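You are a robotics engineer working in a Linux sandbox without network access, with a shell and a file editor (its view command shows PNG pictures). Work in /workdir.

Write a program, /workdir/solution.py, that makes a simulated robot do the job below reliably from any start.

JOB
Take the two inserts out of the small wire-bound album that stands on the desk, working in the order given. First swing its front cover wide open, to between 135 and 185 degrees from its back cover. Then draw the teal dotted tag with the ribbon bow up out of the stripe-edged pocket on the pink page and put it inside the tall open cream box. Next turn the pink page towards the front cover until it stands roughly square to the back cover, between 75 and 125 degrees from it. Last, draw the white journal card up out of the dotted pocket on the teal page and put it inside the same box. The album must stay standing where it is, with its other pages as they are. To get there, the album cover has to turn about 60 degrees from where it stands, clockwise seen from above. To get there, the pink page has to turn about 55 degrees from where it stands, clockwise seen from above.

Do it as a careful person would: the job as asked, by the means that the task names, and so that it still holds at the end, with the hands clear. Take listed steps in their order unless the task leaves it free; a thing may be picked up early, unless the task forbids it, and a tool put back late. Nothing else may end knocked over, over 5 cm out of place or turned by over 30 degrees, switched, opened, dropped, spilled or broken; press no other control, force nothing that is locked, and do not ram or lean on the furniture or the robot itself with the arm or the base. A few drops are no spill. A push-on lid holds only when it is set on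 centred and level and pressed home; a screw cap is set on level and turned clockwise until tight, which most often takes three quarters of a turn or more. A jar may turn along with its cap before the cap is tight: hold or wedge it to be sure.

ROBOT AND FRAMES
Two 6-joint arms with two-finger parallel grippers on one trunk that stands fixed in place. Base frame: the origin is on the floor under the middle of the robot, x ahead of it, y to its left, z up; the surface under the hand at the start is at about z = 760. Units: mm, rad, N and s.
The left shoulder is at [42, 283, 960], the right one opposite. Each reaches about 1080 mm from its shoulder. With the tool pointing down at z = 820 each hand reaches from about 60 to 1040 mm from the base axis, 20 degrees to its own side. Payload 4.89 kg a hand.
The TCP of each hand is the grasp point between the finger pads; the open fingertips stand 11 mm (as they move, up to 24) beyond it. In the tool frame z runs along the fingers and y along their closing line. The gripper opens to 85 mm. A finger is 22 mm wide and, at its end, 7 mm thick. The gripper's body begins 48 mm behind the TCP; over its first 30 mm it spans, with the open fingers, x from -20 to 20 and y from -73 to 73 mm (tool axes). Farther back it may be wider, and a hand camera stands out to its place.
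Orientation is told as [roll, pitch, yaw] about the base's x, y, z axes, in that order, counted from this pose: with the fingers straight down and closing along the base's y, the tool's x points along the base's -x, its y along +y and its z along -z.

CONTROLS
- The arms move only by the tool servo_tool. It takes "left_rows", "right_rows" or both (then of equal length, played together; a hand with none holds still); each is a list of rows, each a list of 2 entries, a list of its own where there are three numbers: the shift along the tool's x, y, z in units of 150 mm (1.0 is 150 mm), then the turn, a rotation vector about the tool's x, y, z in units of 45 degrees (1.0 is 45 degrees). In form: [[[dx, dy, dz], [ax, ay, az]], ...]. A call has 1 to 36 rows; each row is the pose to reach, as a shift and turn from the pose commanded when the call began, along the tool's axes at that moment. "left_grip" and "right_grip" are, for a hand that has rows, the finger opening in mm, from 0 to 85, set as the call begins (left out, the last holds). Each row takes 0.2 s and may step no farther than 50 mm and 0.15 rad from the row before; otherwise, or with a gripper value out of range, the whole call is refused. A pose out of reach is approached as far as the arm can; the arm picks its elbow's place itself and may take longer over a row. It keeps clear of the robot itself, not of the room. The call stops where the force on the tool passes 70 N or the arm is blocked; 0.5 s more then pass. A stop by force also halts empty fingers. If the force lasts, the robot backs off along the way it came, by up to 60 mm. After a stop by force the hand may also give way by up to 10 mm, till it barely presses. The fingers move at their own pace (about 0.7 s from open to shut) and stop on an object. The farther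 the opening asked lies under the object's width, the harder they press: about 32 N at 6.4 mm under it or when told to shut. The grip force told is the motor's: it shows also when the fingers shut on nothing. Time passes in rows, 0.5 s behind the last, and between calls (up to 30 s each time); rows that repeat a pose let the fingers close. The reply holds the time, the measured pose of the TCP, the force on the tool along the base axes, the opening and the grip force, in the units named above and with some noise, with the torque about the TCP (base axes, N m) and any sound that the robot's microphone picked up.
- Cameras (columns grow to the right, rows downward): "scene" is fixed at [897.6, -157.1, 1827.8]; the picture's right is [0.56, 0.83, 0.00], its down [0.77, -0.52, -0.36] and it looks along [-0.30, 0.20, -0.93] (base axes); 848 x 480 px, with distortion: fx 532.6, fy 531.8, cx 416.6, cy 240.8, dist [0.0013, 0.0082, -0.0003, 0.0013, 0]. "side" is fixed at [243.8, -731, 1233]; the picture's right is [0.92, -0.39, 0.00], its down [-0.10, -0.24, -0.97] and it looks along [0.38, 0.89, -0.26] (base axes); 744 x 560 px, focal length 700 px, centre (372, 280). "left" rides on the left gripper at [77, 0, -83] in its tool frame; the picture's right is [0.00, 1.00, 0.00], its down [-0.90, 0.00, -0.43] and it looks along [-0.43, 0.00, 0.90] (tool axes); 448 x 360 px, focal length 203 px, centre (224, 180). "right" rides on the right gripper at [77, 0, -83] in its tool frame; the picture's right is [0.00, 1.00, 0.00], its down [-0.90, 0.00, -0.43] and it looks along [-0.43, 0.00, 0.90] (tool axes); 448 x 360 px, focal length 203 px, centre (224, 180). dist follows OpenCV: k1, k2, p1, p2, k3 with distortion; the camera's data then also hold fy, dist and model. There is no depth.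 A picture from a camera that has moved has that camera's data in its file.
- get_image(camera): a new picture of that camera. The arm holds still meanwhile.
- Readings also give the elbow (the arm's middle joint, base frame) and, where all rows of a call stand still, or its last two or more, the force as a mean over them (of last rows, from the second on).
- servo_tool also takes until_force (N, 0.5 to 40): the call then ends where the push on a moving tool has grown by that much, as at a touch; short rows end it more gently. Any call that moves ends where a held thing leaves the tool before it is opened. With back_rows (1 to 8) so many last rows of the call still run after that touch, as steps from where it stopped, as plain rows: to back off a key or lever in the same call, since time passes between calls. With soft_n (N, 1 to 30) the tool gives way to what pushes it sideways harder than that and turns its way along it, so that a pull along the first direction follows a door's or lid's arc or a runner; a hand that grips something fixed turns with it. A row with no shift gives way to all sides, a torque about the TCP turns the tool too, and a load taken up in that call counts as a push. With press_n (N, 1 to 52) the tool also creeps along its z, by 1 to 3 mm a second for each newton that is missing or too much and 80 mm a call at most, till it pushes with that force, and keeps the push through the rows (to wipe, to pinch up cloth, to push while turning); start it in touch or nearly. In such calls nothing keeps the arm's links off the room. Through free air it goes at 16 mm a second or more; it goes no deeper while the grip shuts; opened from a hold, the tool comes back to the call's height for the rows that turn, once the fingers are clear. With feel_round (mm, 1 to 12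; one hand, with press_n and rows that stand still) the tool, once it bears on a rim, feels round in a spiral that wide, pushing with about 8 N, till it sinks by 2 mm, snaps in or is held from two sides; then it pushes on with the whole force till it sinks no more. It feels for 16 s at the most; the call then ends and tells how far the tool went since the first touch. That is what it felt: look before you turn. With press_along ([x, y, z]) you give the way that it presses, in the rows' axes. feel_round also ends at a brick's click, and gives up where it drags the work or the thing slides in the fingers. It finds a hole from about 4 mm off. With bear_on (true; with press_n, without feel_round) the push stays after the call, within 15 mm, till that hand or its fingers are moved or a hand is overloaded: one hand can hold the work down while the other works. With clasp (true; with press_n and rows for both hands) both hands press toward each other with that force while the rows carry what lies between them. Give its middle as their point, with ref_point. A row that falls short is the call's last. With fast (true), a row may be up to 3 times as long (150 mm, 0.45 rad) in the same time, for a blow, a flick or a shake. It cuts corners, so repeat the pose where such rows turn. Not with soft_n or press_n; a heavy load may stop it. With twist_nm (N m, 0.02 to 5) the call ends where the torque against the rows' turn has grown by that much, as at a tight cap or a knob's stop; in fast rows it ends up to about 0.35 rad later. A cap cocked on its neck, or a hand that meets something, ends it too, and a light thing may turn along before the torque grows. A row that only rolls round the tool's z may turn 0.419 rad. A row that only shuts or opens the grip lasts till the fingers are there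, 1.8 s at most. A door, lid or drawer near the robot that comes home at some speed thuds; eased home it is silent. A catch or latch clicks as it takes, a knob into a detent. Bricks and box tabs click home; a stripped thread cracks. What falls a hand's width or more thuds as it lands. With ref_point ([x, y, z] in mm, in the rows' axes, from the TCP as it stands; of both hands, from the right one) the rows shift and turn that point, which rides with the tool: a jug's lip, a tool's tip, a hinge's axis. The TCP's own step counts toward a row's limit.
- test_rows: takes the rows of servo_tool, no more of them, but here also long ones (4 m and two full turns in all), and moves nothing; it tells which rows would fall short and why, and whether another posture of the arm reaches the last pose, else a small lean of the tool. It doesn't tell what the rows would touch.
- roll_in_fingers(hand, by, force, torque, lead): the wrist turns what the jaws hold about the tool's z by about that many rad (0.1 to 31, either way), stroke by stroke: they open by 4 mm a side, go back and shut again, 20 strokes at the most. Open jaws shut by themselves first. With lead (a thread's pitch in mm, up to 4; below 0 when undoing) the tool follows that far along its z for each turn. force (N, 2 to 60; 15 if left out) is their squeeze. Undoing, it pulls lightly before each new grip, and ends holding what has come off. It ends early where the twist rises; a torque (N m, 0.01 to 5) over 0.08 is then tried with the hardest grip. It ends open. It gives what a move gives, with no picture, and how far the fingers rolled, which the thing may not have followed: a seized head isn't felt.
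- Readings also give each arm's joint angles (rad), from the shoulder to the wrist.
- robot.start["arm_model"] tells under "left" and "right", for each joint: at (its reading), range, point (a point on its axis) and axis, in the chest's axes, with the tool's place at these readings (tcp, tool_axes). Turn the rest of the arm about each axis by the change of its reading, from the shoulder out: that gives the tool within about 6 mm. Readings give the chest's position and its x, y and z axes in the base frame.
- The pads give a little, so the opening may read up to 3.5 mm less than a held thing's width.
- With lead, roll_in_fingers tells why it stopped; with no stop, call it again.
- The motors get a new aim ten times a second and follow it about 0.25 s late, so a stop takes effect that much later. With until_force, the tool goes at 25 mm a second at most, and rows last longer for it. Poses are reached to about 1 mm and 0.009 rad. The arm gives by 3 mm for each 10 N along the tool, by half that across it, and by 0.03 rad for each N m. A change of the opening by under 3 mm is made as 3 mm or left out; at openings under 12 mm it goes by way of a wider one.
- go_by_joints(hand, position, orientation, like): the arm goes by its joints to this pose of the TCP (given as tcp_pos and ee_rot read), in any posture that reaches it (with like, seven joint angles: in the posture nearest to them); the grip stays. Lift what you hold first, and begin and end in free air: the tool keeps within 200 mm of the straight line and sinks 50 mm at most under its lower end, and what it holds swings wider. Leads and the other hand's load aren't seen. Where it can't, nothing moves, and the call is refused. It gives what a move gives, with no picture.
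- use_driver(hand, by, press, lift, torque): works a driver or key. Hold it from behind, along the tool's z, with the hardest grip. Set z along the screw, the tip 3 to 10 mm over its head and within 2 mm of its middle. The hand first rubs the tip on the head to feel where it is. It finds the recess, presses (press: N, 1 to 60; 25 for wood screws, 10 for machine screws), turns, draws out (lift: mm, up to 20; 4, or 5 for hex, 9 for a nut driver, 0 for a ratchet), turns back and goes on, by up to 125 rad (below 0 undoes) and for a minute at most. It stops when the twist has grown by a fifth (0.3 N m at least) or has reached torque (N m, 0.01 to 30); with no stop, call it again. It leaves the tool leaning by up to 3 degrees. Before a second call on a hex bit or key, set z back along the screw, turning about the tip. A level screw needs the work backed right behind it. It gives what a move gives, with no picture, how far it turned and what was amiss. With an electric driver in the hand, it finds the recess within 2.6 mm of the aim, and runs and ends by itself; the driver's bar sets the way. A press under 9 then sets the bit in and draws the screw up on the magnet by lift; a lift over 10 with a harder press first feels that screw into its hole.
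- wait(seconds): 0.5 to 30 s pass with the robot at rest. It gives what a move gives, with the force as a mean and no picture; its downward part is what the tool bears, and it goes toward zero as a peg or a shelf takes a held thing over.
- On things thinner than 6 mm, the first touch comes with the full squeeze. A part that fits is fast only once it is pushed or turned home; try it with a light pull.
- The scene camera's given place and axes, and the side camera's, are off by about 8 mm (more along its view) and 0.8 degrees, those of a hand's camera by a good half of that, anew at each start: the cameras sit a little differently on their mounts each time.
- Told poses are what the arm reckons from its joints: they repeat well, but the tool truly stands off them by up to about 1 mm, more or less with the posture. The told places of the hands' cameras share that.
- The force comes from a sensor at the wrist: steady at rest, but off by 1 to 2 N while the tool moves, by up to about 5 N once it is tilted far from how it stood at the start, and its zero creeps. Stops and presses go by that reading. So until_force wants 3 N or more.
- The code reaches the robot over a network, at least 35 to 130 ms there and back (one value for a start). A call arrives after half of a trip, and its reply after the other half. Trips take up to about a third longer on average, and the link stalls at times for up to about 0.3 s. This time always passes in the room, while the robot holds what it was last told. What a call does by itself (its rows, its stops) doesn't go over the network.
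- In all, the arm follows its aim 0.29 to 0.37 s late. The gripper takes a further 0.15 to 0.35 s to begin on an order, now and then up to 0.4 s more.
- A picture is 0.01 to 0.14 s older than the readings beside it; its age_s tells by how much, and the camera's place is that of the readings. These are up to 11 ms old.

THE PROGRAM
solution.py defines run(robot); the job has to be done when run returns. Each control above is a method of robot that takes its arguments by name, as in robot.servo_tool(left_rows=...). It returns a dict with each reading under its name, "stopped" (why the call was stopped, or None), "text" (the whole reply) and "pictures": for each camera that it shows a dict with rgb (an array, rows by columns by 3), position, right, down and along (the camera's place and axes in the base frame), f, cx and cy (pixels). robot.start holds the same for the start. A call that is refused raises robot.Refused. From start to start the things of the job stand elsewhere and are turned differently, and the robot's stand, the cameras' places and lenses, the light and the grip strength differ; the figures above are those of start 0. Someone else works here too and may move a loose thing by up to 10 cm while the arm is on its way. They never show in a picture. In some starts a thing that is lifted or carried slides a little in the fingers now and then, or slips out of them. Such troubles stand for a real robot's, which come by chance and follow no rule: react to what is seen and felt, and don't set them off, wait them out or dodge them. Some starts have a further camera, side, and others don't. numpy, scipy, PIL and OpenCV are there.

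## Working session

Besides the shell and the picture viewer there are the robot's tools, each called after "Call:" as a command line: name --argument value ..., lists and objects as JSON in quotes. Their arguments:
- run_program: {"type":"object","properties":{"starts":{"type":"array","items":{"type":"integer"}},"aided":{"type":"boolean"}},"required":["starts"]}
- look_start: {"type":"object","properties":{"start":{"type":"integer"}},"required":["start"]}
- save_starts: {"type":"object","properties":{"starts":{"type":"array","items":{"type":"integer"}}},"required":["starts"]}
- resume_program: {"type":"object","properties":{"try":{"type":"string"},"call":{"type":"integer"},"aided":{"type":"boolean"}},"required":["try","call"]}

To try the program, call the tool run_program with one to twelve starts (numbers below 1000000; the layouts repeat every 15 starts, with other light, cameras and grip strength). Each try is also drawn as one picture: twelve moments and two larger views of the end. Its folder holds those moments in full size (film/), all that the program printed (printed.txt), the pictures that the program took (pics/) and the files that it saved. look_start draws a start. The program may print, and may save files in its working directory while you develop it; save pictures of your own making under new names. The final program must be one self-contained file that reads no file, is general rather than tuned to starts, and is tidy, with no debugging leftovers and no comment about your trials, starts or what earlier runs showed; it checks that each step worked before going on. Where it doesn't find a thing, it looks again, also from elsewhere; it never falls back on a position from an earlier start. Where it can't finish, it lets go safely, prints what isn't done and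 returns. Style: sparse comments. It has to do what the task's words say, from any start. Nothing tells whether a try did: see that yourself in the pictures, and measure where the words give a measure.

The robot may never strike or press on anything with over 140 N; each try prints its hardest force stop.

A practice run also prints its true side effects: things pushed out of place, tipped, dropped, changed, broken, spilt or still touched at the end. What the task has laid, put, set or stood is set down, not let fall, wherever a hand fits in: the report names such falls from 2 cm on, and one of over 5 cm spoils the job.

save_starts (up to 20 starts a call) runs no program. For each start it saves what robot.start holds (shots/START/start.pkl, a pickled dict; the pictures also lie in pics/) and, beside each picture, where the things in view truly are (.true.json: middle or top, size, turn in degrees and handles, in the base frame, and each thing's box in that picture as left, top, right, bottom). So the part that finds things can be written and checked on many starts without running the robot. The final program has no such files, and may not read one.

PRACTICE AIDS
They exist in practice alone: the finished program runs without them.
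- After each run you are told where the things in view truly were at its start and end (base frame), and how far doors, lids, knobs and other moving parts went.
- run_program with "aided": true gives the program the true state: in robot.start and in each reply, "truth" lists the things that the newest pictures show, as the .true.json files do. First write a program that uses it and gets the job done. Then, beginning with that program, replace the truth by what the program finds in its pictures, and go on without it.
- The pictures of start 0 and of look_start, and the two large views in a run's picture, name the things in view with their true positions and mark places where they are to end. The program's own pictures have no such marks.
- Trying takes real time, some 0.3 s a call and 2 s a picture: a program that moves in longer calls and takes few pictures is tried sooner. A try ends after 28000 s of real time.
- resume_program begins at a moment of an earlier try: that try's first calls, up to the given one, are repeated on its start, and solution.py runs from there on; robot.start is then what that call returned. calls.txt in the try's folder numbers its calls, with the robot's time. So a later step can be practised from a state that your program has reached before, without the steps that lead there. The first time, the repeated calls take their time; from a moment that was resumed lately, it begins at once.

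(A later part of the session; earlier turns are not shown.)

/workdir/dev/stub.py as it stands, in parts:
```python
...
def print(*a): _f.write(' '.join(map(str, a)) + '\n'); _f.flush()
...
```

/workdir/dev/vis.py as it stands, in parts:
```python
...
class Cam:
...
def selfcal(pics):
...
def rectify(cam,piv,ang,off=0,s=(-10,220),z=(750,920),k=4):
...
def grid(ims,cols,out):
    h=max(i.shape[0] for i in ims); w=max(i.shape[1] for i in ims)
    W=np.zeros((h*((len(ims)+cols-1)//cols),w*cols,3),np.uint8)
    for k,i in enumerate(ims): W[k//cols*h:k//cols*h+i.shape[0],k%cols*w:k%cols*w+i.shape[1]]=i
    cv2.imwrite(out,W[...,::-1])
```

```bash
cd /workdir && ls dev runs && cat dev/p1_motion.py
```

```text
dev:
b2.py
base.py
e1.py
e10.py
e11.py
e12.py
e13.py
e2.py
e3.py
e4.py
e5.py
e6.py
e7.py
e8.py
e9.py
mont.py
p1_motion.py
p3_job.py
shots.py
stub.py
t1.py
t2.py
t3.py
t4.py
t5.py
vis.py

runs:
002_start0
003_start0
004_start8
005_start9
006_start0
007_start8
008_start10
009_start0
010_start0
011_start0
012_start0
013_start0
014_start10
015_start10
016_start0
017_start0
018_start0
019_start10
019_start8
020_start14
020_start3
020_start9
"""Open the album, put its tag and its journal card in the box, and turn the pink page between."""
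from itertools import combinations

import cv2
import numpy as np
from scipy.optimize import least_squares
from scipy.spatial.transform import Rotation as Rot

UP = np.array([0.0, 0.0, 1.0])

# The robot (mm, rad).
SIDE = {'left': 1, 'right': -1}
MAX_STRETCH = 810
MAX_ROLL = 2.75
TIP, PAD_HALF = 23.5, 11.0
CAM_AT = np.array([77.0, 0.0, -83.0])
CAM_AXES = np.column_stack([[0, 1, 0], [-0.9023, 0, -0.4311], [-0.4311, 0, 0.9023]])

# The things (mm). Along a leaf, s runs from the hinge outward and n toward the leaf's front.
DESK = 760.0
LEAF_TOP = DESK + 125
LEAF_N = {'cover': 5.0, 'pink': 0.5, 'teal': -3.5, 'gold': -5.0, 'back': -7.0}
BOX_HALF, BOX_WALL = np.array([105.0, 70.0]), 3.0
BOX_FLOOR, BOX_RIM = DESK + 4, DESK + 176
INSERTS = {
    'tag': dict(leaf='pink', s=(27, 97), z=(DESK + 16, DESK + 137), n=5.3, pinch=(82, 2.5), lean=35,
                opening=16, thick=(1.5, 4.8), draw=108, box_lean=33, box_tilt=4, box_room=12),
    'card': dict(leaf='teal', s=(90, 168), z=(DESK + 46, DESK + 130), n=-0.5, pinch=(158, 1.0), lean=55,
                 opening=12, thick=(0.5, 1.9), draw=62, box_lean=0, box_tilt=8, box_room=16),
}

# Degrees from the back cover: aim, least, most.
GOALS = {'cover': (149, 141, 179), 'pink': (96, 83, 117)}


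class Failed(Exception):
    pass


def unit(v):
    return v / np.linalg.norm(v, axis=-1, keepdims=True)


def heading(deg):
    return np.array([np.cos(np.radians(deg)), np.sin(np.radians(deg)), 0.0])


def flat(p):
    return np.array([p[0], p[1], 0.0])


def leaning(toward, lean):
    """Tool axes whose wrist leans toward a heading, with the camera on the upper side."""
    y = heading(toward - 90)
    z = -np.cos(np.radians(lean)) * UP - np.sin(np.radians(lean)) * heading(toward)
    return np.column_stack([np.cross(-y, z), -y, z])


def pinch_tcp(point, R):
    """The TCP that brings the lowest corner of the pads to a point."""
    return point - TIP * R[:, 2] + PAD_HALF * R[:, 0]


def gripper_outline(gap):
    z = np.arange(TIP, -100, -1.0)
    levels = [-100, -68, -40, -21, -5, 17, 17.1, TIP]
    y = np.interp(z, levels, [63, 63, 44, 30, 14.5, 13, 6.5, 6.5]) + gap / 2 * np.interp(z, [-68, -5], [0.4, 1])
    x = np.where(z > -5, PAD_HALF, 20)
    return np.vstack([np.column_stack([a * x, b * y, z]) for a in (-1, 1) for b in (-1, 1)])


class Hand:
    def __init__(self, robot, state, name):
        self.robot, self.state, self.name = robot, state, name
        self.shoulder = np.array([60.0, 420.0 * SIDE[name], 960.0])

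    @property
    def p(self):
        return np.array(self.state[self.name + '_tcp_pos'], float)

    @property
    def R(self):
        return Rot.from_euler('xyz', self.state[self.name + '_ee_rot']).as_matrix() @ np.diag([-1.0, 1, -1])

    @property
    def gap(self):
        return self.state[self.name + '_finger_gap']

    def force(self):
        self.state.update(self.robot.wait(seconds=0.6))
        return np.array(self.state[self.name + '_contact_force'], float)

    def _elbow_axis(self, p, z):
        w = p - 242 * z - self.shoulder
        a = np.arctan2(w[1], w[0]) + SIDE[self.name] * np.arcsin(min(1, 134 / np.hypot(w[0], w[1])))
        return np.array([-np.sin(a), np.cos(a), 0])

    def stretch(self, p, R):
        """Distance from the shoulder to the wrist's first joint: 817 with a straight elbow."""
        z = R[:, 2]
        v = self._elbow_axis(p, z)
        return np.linalg.norm(p - 242 * z - self.shoulder + SIDE[self.name] * 134 * v - 100 * unit(np.cross(z, v)))

    def roll(self, p, R):
        x = unit(np.cross(self._elbow_axis(p, R[:, 2]), R[:, 2]))
        return np.arctan2(np.cross(x, R[:, 0]) @ R[:, 2], x @ R[:, 0])

    def rolled(self, p, z, roll):
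        x = unit(np.cross(self._elbow_axis(p, z), z))
        x = x * np.cos(roll) + np.cross(z, x) * np.sin(roll)
        return np.column_stack([x, np.cross(z, x), z])

    def reaches(self, p, R):
        return self.stretch(p, R) <= MAX_STRETCH and abs(self.roll(p, R)) <= MAX_ROLL

    def within_reach(self, p, R):
        while self.stretch(p, R) > MAX_STRETCH + 3:
            p = p + unit(flat(self.shoulder - p))
        return p

    def follow(self, poses, grip=None, **options):
        """Goes through the poses; returns why it was stopped, or None."""
        if grip is not None:
            options[self.name + '_grip'] = float(grip)
        for i in range(0, len(poses), 36):
            p0, R0 = self.p, self.R
            rows = [[(R0.T @ (p - p0) / 150).tolist(), (Rot.from_matrix(R0.T @ R).as_rotvec() * 4 / np.pi).tolist()]
                    for p, R in poses[i:i + 36]]
            self.state.update(self.robot.servo_tool(**{self.name + '_rows': rows}, **options))
            if self.state['stopped']:
                return self.state['stopped']
        return None

    def move(self, p, R=None, grip=None, step=40, **options):
        """A straight move that rolls the wrist the way its range allows and stays within reach."""
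        p0, R0 = self.p, self.R
        R = R0 if R is None else R
        r0, r1 = self.roll(p0, R0), self.roll(p, R)
        count = int(np.linalg.norm(p - p0) / step) + 1
        while True:
            poses = [(p0, R0)]
            for k in np.arange(1, count + 1) / count:
                q = p0 + (p - p0) * k
                Rk = self.rolled(q, unit(R0[:, 2] * (1 - k) + R[:, 2] * k), r0 + (r1 - r0) * k)
                poses.append((self.within_reach(q, Rk), Rk))
            worst = max(max(Rot.from_matrix(A.T @ B).magnitude() / 0.13, np.linalg.norm(b - a) / 46)
                        for (a, A), (b, B) in zip(poses, poses[1:]))
            if (worst <= 1 and abs(r1 - r0) < 0.3 * count) or count > 200:
                break
            count += 1
        self.aim = poses[-1]
        return self.follow(poses[1:], grip, **options)

    def go(self, p, R=None, grip=None, step=40):
        """A move through free air that has to arrive."""
        stopped = self.move(p, R, grip, step)
        p, R = self.aim
        if stopped or np.linalg.norm(self.p - p) > 6 or Rot.from_matrix(self.R.T @ R).magnitude() > 0.05:
            raise Failed(f'the {self.name} hand did not get where it was sent ({stopped or "out of reach"})')

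    def rise(self, z, step=25):
        if self.p[2] < z:
            self.move(flat(self.p) + z * UP, step=step)

    def grip(self, gap):
        self.follow([(self.p, self.R)] * 5, gap)

    def aim_camera(self, at, target, roll):
        along, R = unit(target - at), self.R
        for _ in range(20):
            R = Rot.from_rotvec(np.cross(R @ CAM_AXES[:, 2], along)).as_matrix() @ R
            R = self.rolled(at - R @ CAM_AT, R[:, 2], roll)
        return at - R @ CAM_AT, R


class Album:
    def __init__(self, pivot, headings):
        self.pivot, self.headings = pivot, headings

    def angle(self, leaf):
        return self.headings['back'] - self.headings[leaf]

    def point(self, direction, s, n, z):
        return self.pivot + s * heading(direction) + n * heading(direction - 90) + z * UP


class Box:
    def __init__(self, centre, yaw):
        self.centre, self.yaw = centre, yaw
        self.axes = np.column_stack([heading(yaw), heading(yaw + 90)])
```

```bash
cd /workdir && cat dev/p3_job.py && cat dev/stub.py
```

```text
class Job:
    def __init__(self, robot):
        self.robot, self.state = robot, dict(robot.start)
        self.left, self.right = Hand(robot, self.state, 'left'), Hand(robot, self.state, 'right')
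        self.eyes = Eyes(robot, self.state)
        self.album = self.box = self.wall = None

    def view(self, at, target, roll):
        H = self.right
        H.move(*H.aim_camera(at, target, roll), grip=85)
        return self.eyes.look()

    def view_album(self, angle, r, z, roll, aim=80):
        direction = self.album.headings['back'] - angle
        return self.view(self.album.point(direction, r, 0, z), self.album.point(direction, aim, 0, LEAF_TOP - 65), roll)

    def survey(self):
        self.left.move(np.array([500, 340, 1150.0]))
        self.view(np.array([560, -120, 1280.0]), np.array([720, -40, DESK]), 0)
        self.album, self.box = self.eyes.album(), self.eyes.box()
        self.view_album(50, 270, 1100, -0.5, aim=20)
        self.view_album(70, 240, 1085, 0.5, aim=30)
        self.view_album(35, 200, 1110, 1.4)
        self.view_album(80, 170, 1112, 2.3)
        self.view_album(52, 120, 1105, 2.3, aim=95)
        self.album = self.eyes.album()

    def measure_album(self):
        self.view_album(75, 190, 1112, 2.4, aim=90)
        self.view_album(35, 170, 1108, 1.9, aim=90)
        self.album = self.eyes.album()

    def push_leaf(self, H, leaf, angle, roll):
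        """Pushes a leaf round by its top edge with the shut fingers."""
        album = self.album
        start, end = album.headings[leaf], album.headings['back'] - angle
        way = np.sign(start - end)
        outline = gripper_outline(0)

        def pose(direction, lean, clear, lift=0):
            point = album.point(direction, 150, LEAF_N[leaf], LEAF_TOP - 14)
            back = unit(flat(H.shoulder - point))
            z = -np.cos(np.radians(lean)) * UP - np.sin(np.radians(lean)) * back
            R = H.rolled(point, z, roll)
            body = (outline - [0, 0, TIP]) @ R.T
            ahead = way * heading(direction - 90)
            return point - TIP * z - (max(body[body[:, 2] < 14] @ ahead) + clear) * ahead + lift * UP, R

        leans = [a for a in range(0, 50, 5)
                 if all(H.reaches(*pose(d, a, c, 40)) for d, c in ((start, 14), (end, 0)))]
        if not leans:
            raise Failed(f'the {leaf} leaf is out of reach')
        lean = leans[0]
        H.go(*pose(start, lean, 14, 90), grip=0)
        H.go(*pose(start, lean, 14, 38))
        if H.move(*pose(start, lean, 14), step=5, until_force=4):
            H.rise(H.p[2] + 60)
            return
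        H.follow([pose(start, lean, c) for c in (10, 6, 3, 0)] +
                 [pose(d, lean, 0) for d in np.linspace(start, end, int(abs(start - end) / 2) + 4)[1:]])
        H.follow([pose(end, lean, c) for c in (4, 10)])
        H.rise(H.p[2] + 100)

    def steady_album(self):
        """The left hand bears down on the back leaves beside the hinge and stays there."""
        H, back = self.left, self.album.headings['back']
        R = leaning(back - 165, 35) @ Rot.from_euler('z', -90, degrees=True).as_matrix()
        p = self.album.point(back - 4, 22, -6, LEAF_TOP) - TIP * R[:, 2] + 6.5 * np.sign(R[2, 1]) * R[:, 1]
        H.rise(LEAF_TOP + 110)
        H.go(p + 70 * UP, R, grip=0)
        H.go(p + 7 * UP, R, step=20)
        if not H.move(p - 6 * UP, R, step=1.5, until_force=3):
            raise Failed('the left hand did not meet the top of the album')
        log('hold', (H.p - p).round(1))
        H.follow([(H.p, H.R)] * 8, press_n=10, bear_on=True, press_along=(H.R.T @ -UP).tolist())

    def release_album(self):
        H = self.left
        H.move(H.p + 8 * UP, step=1.5)
        H.rise(LEAF_TOP + 110)
        H.move(np.array([H.p[0] - 200, H.p[1] + 100, 1100]))

    def insert_pose(self, spec, direction, height, twist=0):
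        R = leaning(direction - twist, spec['lean'])
        return pinch_tcp(self.album.point(direction, spec['pinch'][0], spec['n'], LEAF_TOP + height), R), R

    def draw_insert(self, name):
        """Pinches the strip of an insert that shows above its page and draws it up; returns its corners in tool axes."""
        H, spec = self.right, INSERTS[name]
        start = self.album.headings[spec['leaf']]
        height = spec['pinch'][1]

        def easy(direction, twist):
            return all(H.reaches(*self.insert_pose(spec, direction, height + h, twist)) for h in (0, spec['draw'] - 8))

        twist = next((a for a in range(26) if easy(start, a)), None)
        give = next((a for a in np.arange(0, 14, 0.5) if easy(start - a, min(2, twist or 0))), None)
        if twist is None or give is None:
            raise Failed(f'the {name} is out of reach')
        direction = start
        log(name, 'twist', twist, 'give', give)
        H.go(*self.insert_pose(spec, start, 110, twist), grip=spec['opening'])
        H.go(*self.insert_pose(spec, start, 45, twist)); self.eyes.look()
        H.go(*self.insert_pose(spec, start, 22, twist), step=15)
        for _ in range(6):
            if H.move(*self.insert_pose(spec, direction, height, twist), step=2.5, until_force=3):
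                log('touch', H.p)
                return None
            rest = H.force()
            H.grip(0)
            log('shut', height, H.gap, (H.p - H.aim[0]).round(1))
            if H.gap > spec['thick'][0] and direction > start - give:
                # With the pads askew the insert binds, so its page gives a little toward the arm.
                H.follow([self.insert_pose(spec, start - give * k, height, twist + (2 - twist) * k)
                          for k in np.linspace(0, 1, 11)[1:]])
                direction, twist = start - give, 2
                self.album.headings[spec['leaf']] = direction
            elif spec['thick'][0] < H.gap < spec['thick'][1]:
                break
            else:
                height += 1.0 if H.gap > spec['thick'][0] else -1.6
            H.grip(spec['opening'])
        else:
            return None
        front = heading(direction - 90)
        for _ in range(3):
            push = (H.force() - rest) @ front
            log('null', push.round(2))
            if abs(push) < 0.7:
                break
            H.move(H.p + np.clip(push / 1.3, -2, 2) * front)
        corners = np.array([(self.album.point(direction, s, spec['n'], z) - H.p) @ H.R for s in spec['s'] for z in spec['z']])
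        slide(self, name, 'pinched')
        stopped = H.move(H.p + spec['draw'] * UP, step=5, until_force=4)
        slide(self, name, 'drawn')
        return None if stopped else corners

    def box_pose(self, spec, corners, wall):
        """The pose that stands an insert on the box's floor, tipped toward the wall that lies at the given heading."""
        H, box, options = self.right, self.box, []
        wall = box.yaw + 90 * np.round((wall - box.yaw) / 90)
        axes = np.column_stack([heading(wall), heading(wall + 90)])
        half = np.abs(axes.T @ box.axes) @ BOX_HALF - BOX_WALL
        tip = Rot.from_rotvec(heading(wall + 90) * np.radians(spec['box_tilt'])).as_matrix()
        for side in (-90, 90):
            R = tip @ leaning(wall + side, spec['box_lean'])
            held, body = corners @ R.T, gripper_outline(12) @ R.T
            z = BOX_FLOOR - held[:, 2].min()
            inside = np.vstack([held, body[body[:, 2] + z < BOX_RIM + 3]]) @ axes
            room = half - np.ptp(inside, axis=0) / 2
            shift = np.array([max(0, room[0] - spec['box_room']), 0]) - (inside.max(0) + inside.min(0)) / 2
            p = box.centre + axes @ shift + z * UP
            if H.reaches(p, R) and H.reaches(p + 205 * UP, R):
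                options.append((abs(H.roll(p, R) - 1.2), p, R, room))
        if options: log('room', min(options, key=lambda o: o[0])[3].round(1))
        return min(options, key=lambda o: o[0])[1:3] if options else None

    def choose_wall(self, spec, corners):
        """Both inserts lean against the same wall, an end wall if the arm can manage it."""
        walls = [self.box.yaw + a for a in (0, 180, 90, 270)]
        for wall in ([] if self.wall is None else [self.wall]) + walls:
            pose = self.box_pose(spec, corners, wall)
            if pose:
                self.wall = wall
                return pose
        raise Failed('the box is out of reach')

    def put_in_box(self, name, corners):
        H, spec = self.right, INSERTS[name]
        above = (BOX_RIM + 35 - BOX_FLOOR) * UP
        H.rise(BOX_RIM + 30 + np.linalg.norm(corners, axis=1).max(), step=30)
        slide(self, name, 'risen')
        p, R = self.choose_wall(spec, corners)
        H.go(p + above, R)
        slide(self, name, 'over')
        self.eyes.look()
        self.box = self.eyes.box()
        p, R = self.choose_wall(spec, corners)
        H.go(p + above, R)
        touched = H.move(p + 12 * UP, R, step=5, until_force=4)
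        slide(self, name, 'low')
        log('low', touched, (H.p - p).round(1))
        rest = H.force()
        if not touched:
            H.move(p - 12 * UP, R, step=1.5, until_force=3)
        for _ in range(8):
            f = H.force() - rest
            log('floor', (H.p - p).round(1), f.round(1))
            if f[2] > 1.2:
                break
            H.move(H.p - 0.7 * UP)
        slide(self, name, 'floor')
        H.grip(12)
        H.move(flat(H.p) + (p + above)[2] * UP, step=20)
        self.eyes.look(); log('   after', [(t['name'], t['centre'], t['tilt']) for t in self.state['truth'] if t['name'] in ('dotted tag', 'journal card', 'photo box')])

    def stow(self, name):
        for _ in range(3):
            corners = self.draw_insert(name)
            if corners is not None:
                return self.put_in_box(name, corners)
            self.right.grip(INSERTS[name]['opening'])
            self.right.rise(LEAF_TOP + 120)
            self.measure_album()
        raise Failed(f'the {name} did not come out')

    def work(self):
        self.survey()
        self.right.move(self.right.p + unit(flat(self.right.shoulder - self.right.p)) * 150 + 70 * UP)
        self.push_leaf(self.left, 'cover', GOALS['cover'][0], 0)
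        self.left.move(self.left.p + 40 * UP + 120 * heading(170))
        self.measure_album()
        self.right.move(self.right.p + unit(flat(self.right.shoulder - self.right.p)) * 60 + 30 * UP)
        self.steady_album()
        self.measure_album()
        self.stow('tag')
        self.measure_album()
        self.push_leaf(self.right, 'pink', GOALS['pink'][0], 1.57)
        self.measure_album()
        teal = self.album.angle('teal')
        self.stow('card')
        self.measure_album()
        if self.album.angle('teal') > teal + 3:
            self.push_leaf(self.right, 'teal', teal, 1.57)
        self.release_album()
        self.measure_album()

import pickle
SHOTS = []
_f = open('log.txt', 'w')
def print(*a): _f.write(' '.join(map(str, a)) + '\n'); _f.flush()
log = print
def slide(job, name, tag):
    t = [t for t in job.state['truth'] if name in t['name'] and 'size' in t and ('journal' in t['name'] or 'dotted tag' in t['name'])]
    H = job.right
    if t: print('   slide', name, tag, 't', job.state['t'], ((np.array(t[0]['centre']) - H.p) @ H.R).round(0), 'foot', t[0]['foot_top_z'][0], 'gap', H.gap, job.state['stopped'] or '')
class Eyes:
    def __init__(self, robot, state):
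        self.robot, self.state, self.known = robot, state, {}
        for c, pic in state['pictures'].items(): SHOTS.append(dict(cam=c, tag='start', pic=pic, state={k: v for k, v in state.items() if k != 'pictures'}))
        self.note()
    def note(self):
        for t in self.state['truth']: self.known[t['name']] = t
    def look(self):
        import inspect
        r = self.robot.get_image(camera='right'); self.state.update(r); self.note()
        st = [f.function for f in inspect.stack()[1:4] if f.function not in ('view', 'view_album')]
        SHOTS.append(dict(cam='right', tag=st[0] + str(len(SHOTS)), pic=r['pictures']['right'], known=dict(self.known), state={k: v for k, v in self.state.items() if k != 'pictures'}))
    def album(self):
        k = self.known
        a = dict(cover=k['album cover']['now'], pink=k['pink page']['now'], teal=k.get('teal page', dict(now=6.8))['now'], gold=k.get('gold dotted page', dict(now=3.2))['now'], back=0)
        print('   T', k['album cover']['pivot'], a)
        return Album(flat(k['album cover']['pivot']), {n: 280.2 - v for n, v in a.items()})
    def box(self):
        t = self.known['photo box']; print('   box', t['centre'], t['yaw'])
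        return Box(flat(t['centre']), t['yaw'])
def run(robot):
    try: Job(robot).work()
    except Failed as e: print('FAILED', e)
    finally: pickle.dump(SHOTS, open('shots.pkl', 'wb'))
```

```bash
cd /workdir && cat dev/vis.py && cat dev/shots.py && cat shots/0/pics/*right*.true.json | head -120
```

```text
import sys; sys.path.insert(0,'/workdir/dev')
from base import *
import itertools
class Cam:
    def __init__(s, pic, d=None):
        s.rgb=pic['rgb']; s.f=pic['f']; s.c=np.array([pic['cx'],pic['cy']])
        R=np.column_stack([pic['right'],pic['down'],pic['along']]); u,_,v=np.linalg.svd(R); R=u@v
        s.p=np.array(pic['position'],float); s.R=R
        if d is not None:
            s.p=s.p+R@d[:3]; s.R=R@Rot.from_rotvec(d[3:6]).as_matrix()
    def proj(s,P):
        q=(np.asarray(P,float)-s.p)@s.R
        return q[...,:2]/q[...,2:]*s.f+s.c-0.5
    def ray(s,uv):
        uv=np.asarray(uv,float)
        q=np.concatenate([(uv+0.5-s.c)/s.f,np.ones(uv.shape[:-1]+(1,))],-1)
        r=q@s.R.T
        return r/np.linalg.norm(r,axis=-1,keepdims=True)
def feats(rgb):
    g=cv2.cvtColor(rgb,cv2.COLOR_RGB2GRAY)
    g=cv2.createCLAHE(2.0,(4,4)).apply(g)
    sift=cv2.SIFT_create(contrastThreshold=0.02,enable_precise_upscale=True)
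    k,d=sift.detectAndCompute(g,None)
    d=np.sqrt(d/d.sum(1,keepdims=True))
    return np.array([x.pt for x in k]),d
def epi(a,b,ua,ub):
    ra,rb=a.ray(ua),b.ray(ub); t=unit(b.p-a.p)
    na,nb=np.cross(t,ra),np.cross(t,rb)
    return (na*rb).sum(-1)/np.sqrt((na**2).sum(-1)+(nb**2).sum(-1))*a.f
def selfcal(pics):
    F=[feats(p['rgb']) for p in pics]; M=[]
    for i,j in itertools.combinations(range(len(pics)),2):
        m=cv2.BFMatcher().knnMatch(F[i][1],F[j][1],k=2)
        m=[a for a,b in m if a.distance<0.75*b.distance]
        if not m: continue
        ua=F[i][0][[x.queryIdx for x in m]]; ub=F[j][0][[x.trainIdx for x in m]]
        ok=(np.linalg.norm(ua-ub,axis=1)>3)&(abs(epi(Cam(pics[i]),Cam(pics[j]),ua,ub))<6)
        if ok.sum()>3: M.append((i,j,ua[ok],ub[ok]))
    sc=np.array([4,4,4,.008,.008,.008])
    def res(x):
        C=[Cam(p,x*sc) for p in pics]
        return np.concatenate([epi(C[i],C[j],a,b)/0.3 for i,j,a,b in M]+[x])
    r=least_squares(res,np.zeros(6),loss='soft_l1'); r=least_squares(res,r.x,loss='cauchy')
    cov=np.linalg.inv(r.jac.T@r.jac)
    print('matches',[(i,j,len(a)) for i,j,a,b in M],'med',np.median(abs(r.fun))*0.3,'d',(r.x*sc).round(4),'sd',(np.sqrt(np.diag(cov))*sc).round(4))
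    return r.x*sc
def rectify(cam,piv,ang,off=0,s=(-10,220),z=(750,920),k=4):
    S,Z=np.meshgrid(np.arange(s[0],s[1],1/k),np.arange(z[1],z[0],-1/k))
    P=np.array([piv[0],piv[1],0])+S[...,None]*heading(ang)+off*heading(ang-90)+Z[...,None]*UP
    uv=cam.proj(P).astype(np.float32)
    im=cv2.remap(cam.rgb,uv[...,0],uv[...,1],cv2.INTER_CUBIC)
    for v in range(int(np.ceil(s[0]/10))*10,s[1],10):
        x=int((v-s[0])*k); cv2.line(im,(x,0),(x,8),(0,255,0)); 
        if v%20==0: cv2.putText(im,str(v),(x-8,20),0,0.35,(0,255,0))
    for v in range(z[0],z[1],10):
        y=int((z[1]-v)*k); cv2.line(im,(0,y),(8,y),(0,255,0)); cv2.putText(im,str(v),(10,y+4),0,0.35,(0,255,0))
    return im
def grid(ims,cols,out):
    h=max(i.shape[0] for i in ims); w=max(i.shape[1] for i in ims)
    W=np.zeros((h*((len(ims)+cols-1)//cols),w*cols,3),np.uint8)
    for k,i in enumerate(ims): W[k//cols*h:k//cols*h+i.shape[0],k%cols*w:k%cols*w+i.shape[1]]=i
    cv2.imwrite(out,W[...,::-1])
import sys,pickle; sys.path.insert(0,'/workdir/dev')
from vis import *
def show(run,tags=None,cols=4,scale=1.0,out='/workdir/pics/m.png'):
    S=pickle.load(open(f'/workdir/runs/{run}/shots.pkl','rb')); ims=[]
    for s in S:
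        if s['cam']=='scene' and not tags: continue
        if tags and s['tag'] not in tags: continue
        im=cv2.resize(s['pic']['rgb'],None,fx=scale,fy=scale,interpolation=cv2.INTER_CUBIC)
        cv2.putText(im,s['cam'][0]+' '+s['tag'],(4,14),0,0.5,(0,255,0)); ims.append(im)
    grid(ims,cols,out)
if __name__=='__main__':
    show(sys.argv[1],sys.argv[4:] or None,int(sys.argv[2]),float(sys.argv[3]))
{"time_s": 0.0, "things": [{"name": "album cover", "centre": [826.0, 135.0, 822.0], "handles": [[733.0, 135.0, 865.0]], "moves": "turns", "axis": [0.0, 0.0, -1.0], "pivot": [928.0, 130.0, 822.0], "now": 100.0, "shut_open": [0.0, 194.0], "box": [294, 210, 310, 292]}, {"name": "dotted tag", "centre": [890.0, 81.0, 840.0], "size": [70.0, 3.0, 129.0], "yaw": -125.0, "tilt": 0, "foot_top_z": [776.0, 904.0], "box": [279, 275, 299, 293]}, {"name": "photo box", "centre": [521.0, -136.0, 848.0], "size": [210.0, 140.0, 176.0], "yaw": 136.0, "tilt": 0, "foot_top_z": [760.0, 936.0], "box": [141, 93, 274, 225]}, {"name": "pink page", "centre": [875.0, 56.0, 820.0], "handles": [[820.0, -26.0, 865.0]], "moves": "turns", "axis": [0.0, 0.0, -1.0], "pivot": [928.0, 130.0, 822.0], "now": 45.0, "shut_open": [0.0, 186.0], "box": [250, 236, 304, 292]}, {"name": "journal card", "centre": [937.0, 1.0, 848.0], "size": [78.0, 1.0, 84.0], "yaw": -86.0, "tilt": 0, "foot_top_z": [806.0, 890.0], "box": [246, 285, 274, 297]}]}
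```

```bash
cd /workdir && cat runs/019_start10/log.txt | tail -32; ls runs/020_start9; python3 dev/shots.py 020_start9 4 1.0
```

```text
calls.txt
film
film.png
log.txt
pics
printed.txt
shots.pkl
solution.pycat: runs/019_start10/log.txt: No such file or directory
```

View /workdir/pics/m.png

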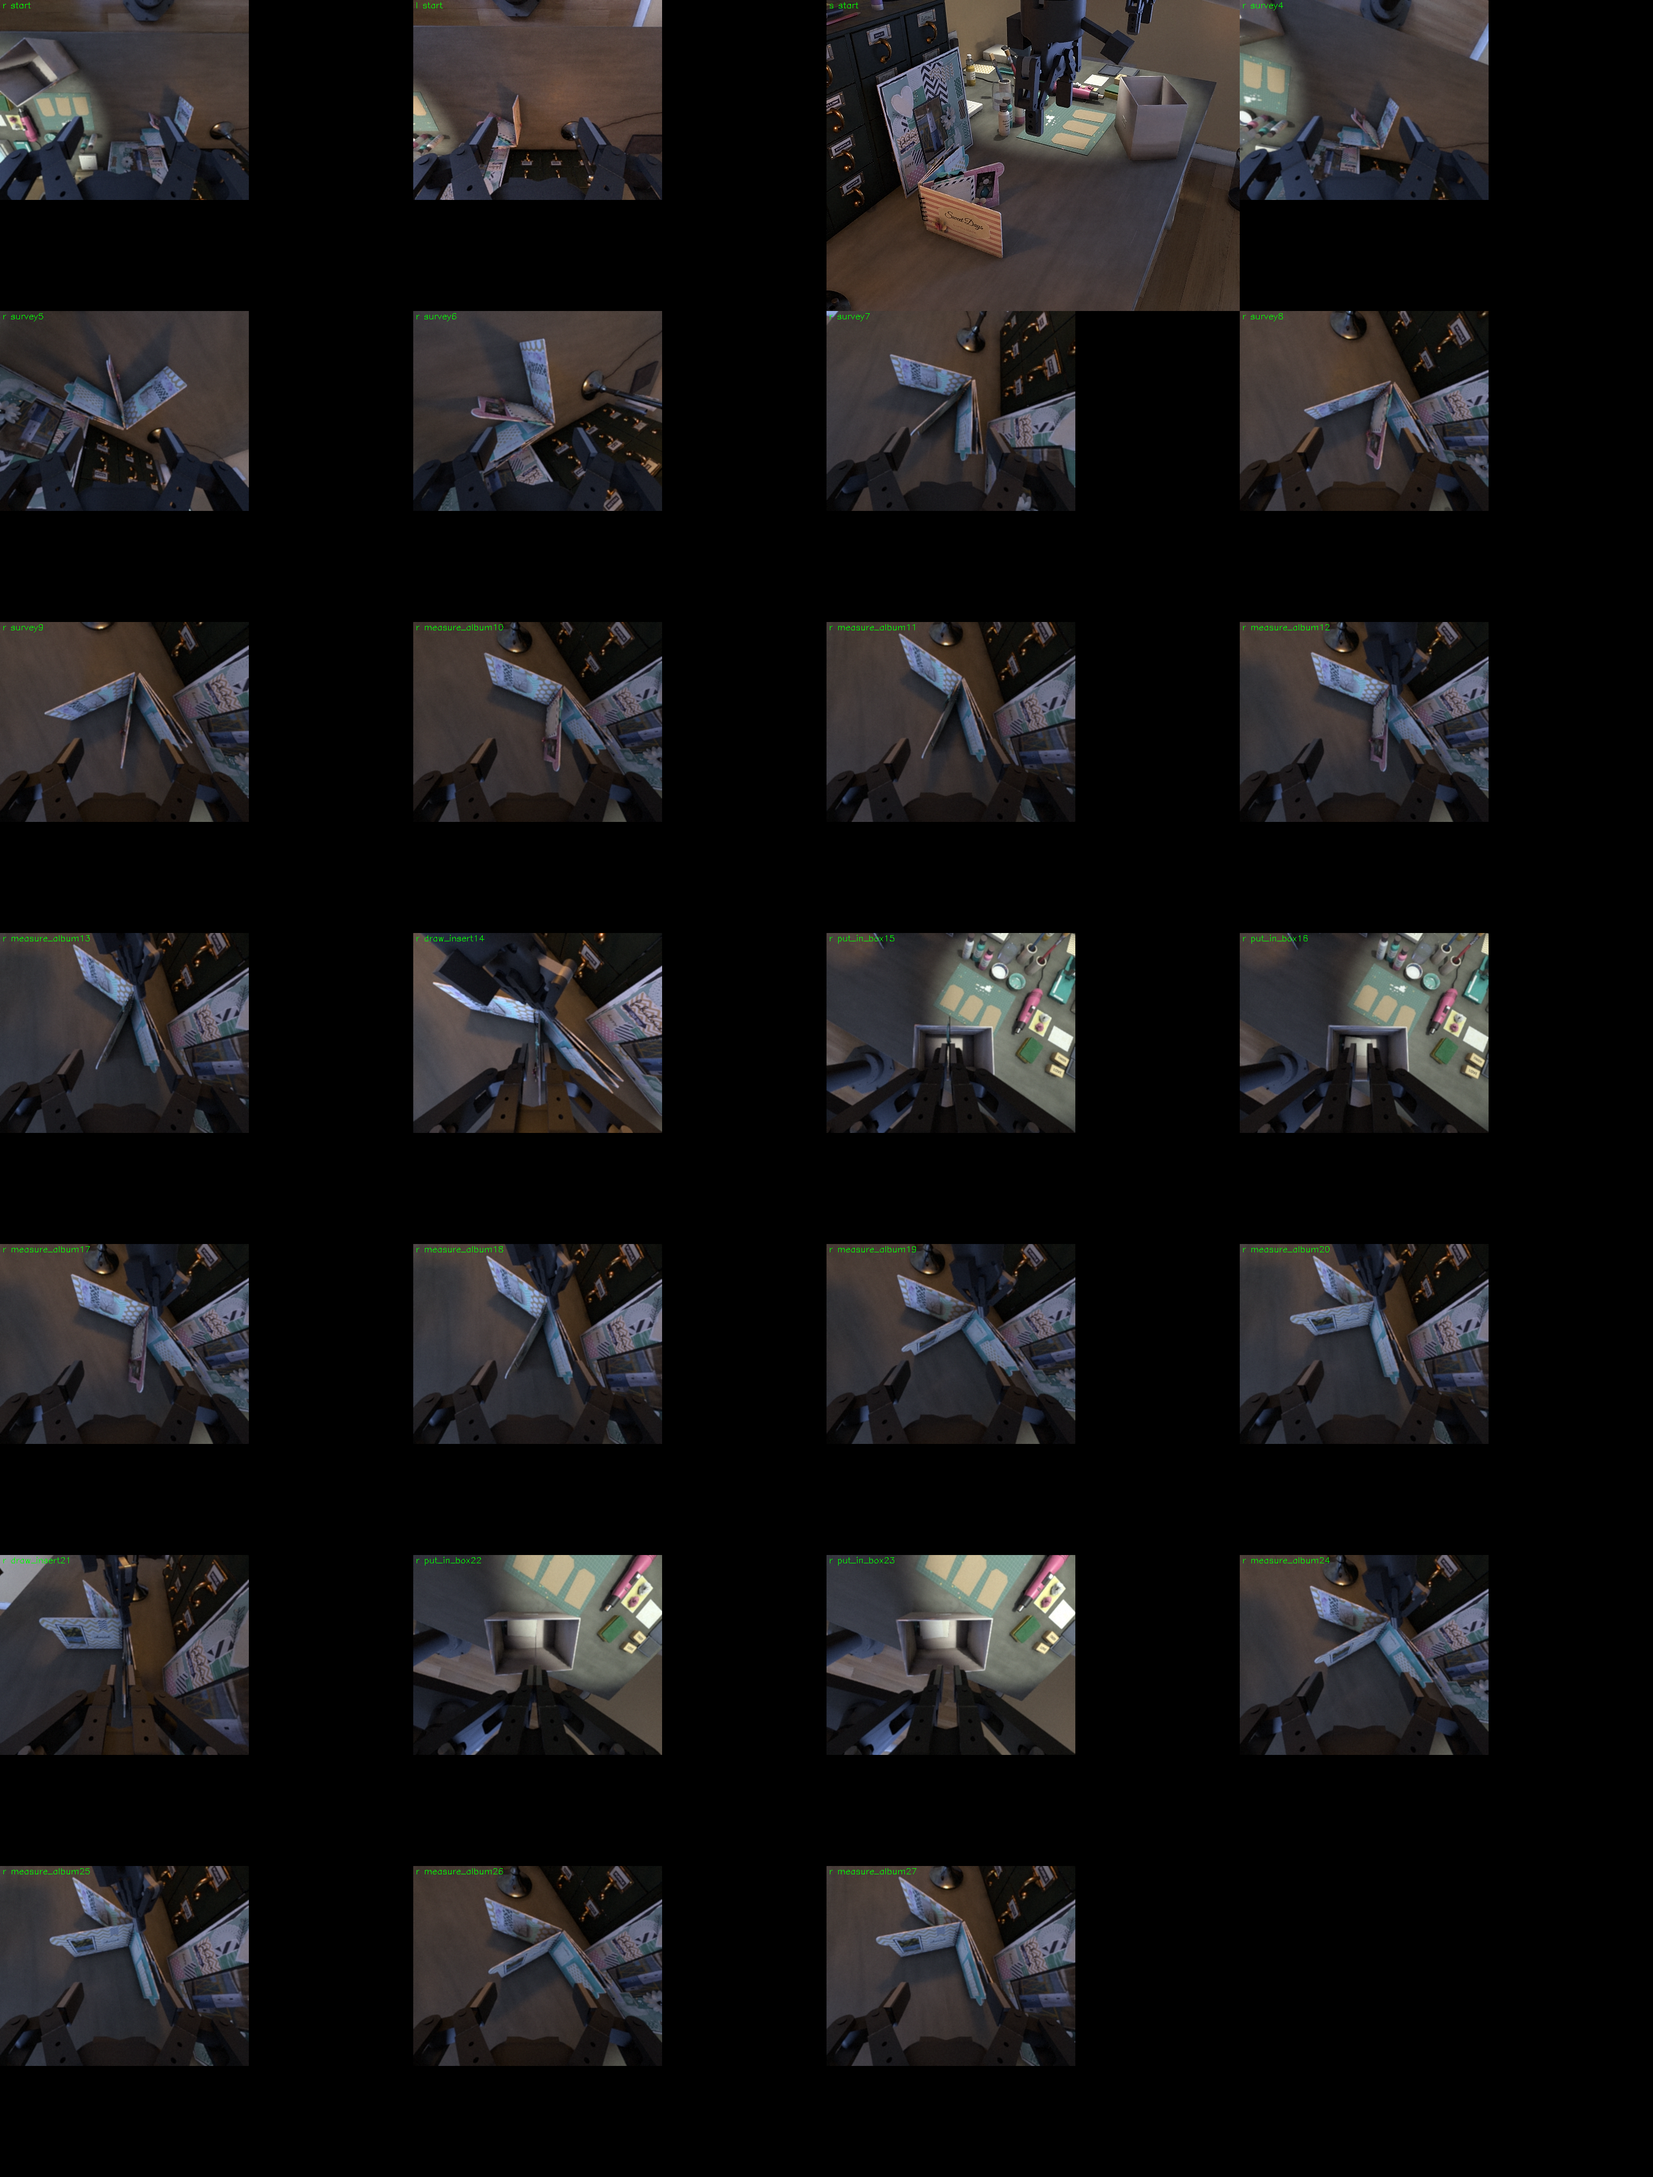

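```bash
cd /workdir && cat > dev/t6.py <<'E'
import sys,pickle; sys.path.insert(0,'/workdir/dev')
from vis import *
S=pickle.load(open('/workdir/runs/020_start3/shots.pkl','rb'))
R=[s for s in S if s['cam']=='right']
d=selfcal([s['pic'] for s in R[:9]])
T={s['tag']:s for s in S}
print(list(T))
ims=[]
for tag,leaf,ang,off in (('survey7','pink',45,6),('measure_album9','pink',45,6),('measure_album16','pink',45,6),('measure_album18','teal',6.8,0)):
    tag=[t for t in T if t.startswith(tag[:6]) and int(''.join(c for c in t if c.isdigit()))>=int(''.join(c for c in tag if c.isdigit()))][0]
    s=T[tag]; piv=s['known']['album cover']['pivot']
    ims.append(rectify(Cam(s['pic'],d),piv,280.2-ang,off,k=3)); print(tag)
grid(ims,2,'/workdir/pics/m.png')
E
python3 dev/t6.py; cat runs/020_start14/log.txt
```

```text
matches [(0, 1, 62), (0, 2, 4), (0, 3, 16), (0, 4, 10), (0, 5, 4), (0, 6, 4), (0, 8, 10), (1, 2, 31), (1, 3, 16), (1, 4, 15), (1, 5, 14), (1, 6, 7), (1, 7, 11), (1, 8, 18), (2, 3, 87), (2, 4, 76), (2, 5, 64), (2, 6, 53), (2, 7, 66), (2, 8, 80), (3, 4, 53), (3, 5, 127), (3, 6, 74), (3, 7, 102), (3, 8, 102), (4, 5, 81), (4, 6, 94), (4, 7, 94), (4, 8, 177), (5, 6, 162), (5, 7, 286), (5, 8, 168), (6, 7, 162), (6, 8, 171), (7, 8, 169)] med 0.12069100109067515 d [-3.0527 -0.3991 -1.7161  0.0082 -0.0075 -0.0034] sd [1.489e-01 1.404e-01 3.617e-01 3.000e-04 4.000e-04 5.000e-04]
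['start', 'survey4', 'survey5', 'survey6', 'survey7', 'survey8', 'survey9', 'measure_album10', 'measure_album11', 'measure_album12', 'measure_album13', 'draw_insert14', 'put_in_box15', 'put_in_box16', 'measure_album17', 'measure_album18', 'measure_album19', 'measure_album20', 'draw_insert21', 'put_in_box22', 'put_in_box23', 'measure_album24', 'measure_album25', 'measure_album26', 'measure_album27']
survey7
measure_album10
measure_album17
measure_album18
   T [978.0, 130.0, 822.0] {'cover': 100.0, 'pink': 45.0, 'teal': 6.8, 'gold': 3.2, 'back': 0}
   box [540.0, -432.0, 848.0] 95.0
   T [978.0, 130.0, 822.0] {'cover': 100.0, 'pink': 45.0, 'teal': 6.8, 'gold': 3.2, 'back': 0}
   T [977.0, 130.0, 822.0] {'cover': 148.3, 'pink': 45.0, 'teal': 6.6, 'gold': 3.1, 'back': 0}
hold [ 0.2  0.1 -0.6]
   T [977.0, 130.0, 822.0] {'cover': 148.3, 'pink': 45.0, 'teal': 6.6, 'gold': 3.1, 'back': 0}
tag twist 0 give 0.0
shut 2.5 3.2 [ 0.3 -0.5  0. ]
null -0.42
   slide tag pinched t 63.2 [-22.   0.  74.] foot 776.0 gap 3.2 
   slide tag drawn t 68.3 [-25.  -2.  77.] foot 880.0 gap 3.2 
   slide tag risen t 69.8 [-24.  -1.  77.] foot 973.0 gap 3.2 
room [43.9 12.6]
   slide tag over t 75.4 [-29.   0.  79.] foot 962.0 gap 2.4 
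   box [540.0, -432.0, 848.0] 95.0
room [43.9 12.6]
   slide tag low t 85.6 [-29.   1.  79.] foot 765.0 gap 2.4 
low None [-0.2 -0.4 12. ]
floor [-0.5 -0.2 10.9] [ 0.4  0.3 -0.1]
floor [ 0.1  0.3 10.5] [-0.1  0.3  1.4]
   slide tag floor t 91.2 [-29.   0.  80.] foot 764.0 gap 2.4 
   after [('dotted tag', [523.0, -394.0, 766.0], 90), ('photo box', [540.0, -432.0, 848.0], 0), ('journal card', [987.0, 1.0, 848.0], 0)]
   T [977.0, 130.0, 822.0] {'cover': 148.2, 'pink': 48.1, 'teal': 6.5, 'gold': 2.9, 'back': 0}
   T [977.0, 130.0, 822.0] {'cover': 148.2, 'pink': 96.7, 'teal': 6.5, 'gold': 2.9, 'back': 0}
card twist 15 give 7.0
shut 1.0 2.9 [-0.8 -0.4 -0.2]
shut 1.0 1.3 [ 0.1  0.5 -0.3]
null 1.02
null 0.31
   slide card pinched t 143.6 [-25.  -0.  67.] foot 807.0 gap 1.3 
   slide card drawn t 146.9 [-24.  -1.  67.] foot 868.0 gap 1.3 
   slide card risen t 148.9 [-26.  -0.  67.] foot 995.0 gap 1.3 
room [45.7 10.2]
FAILED the right hand did not get where it was sent (stopped in row 14 (right hand): the held thing left the tool; the commanded pose is now the measured one)
```

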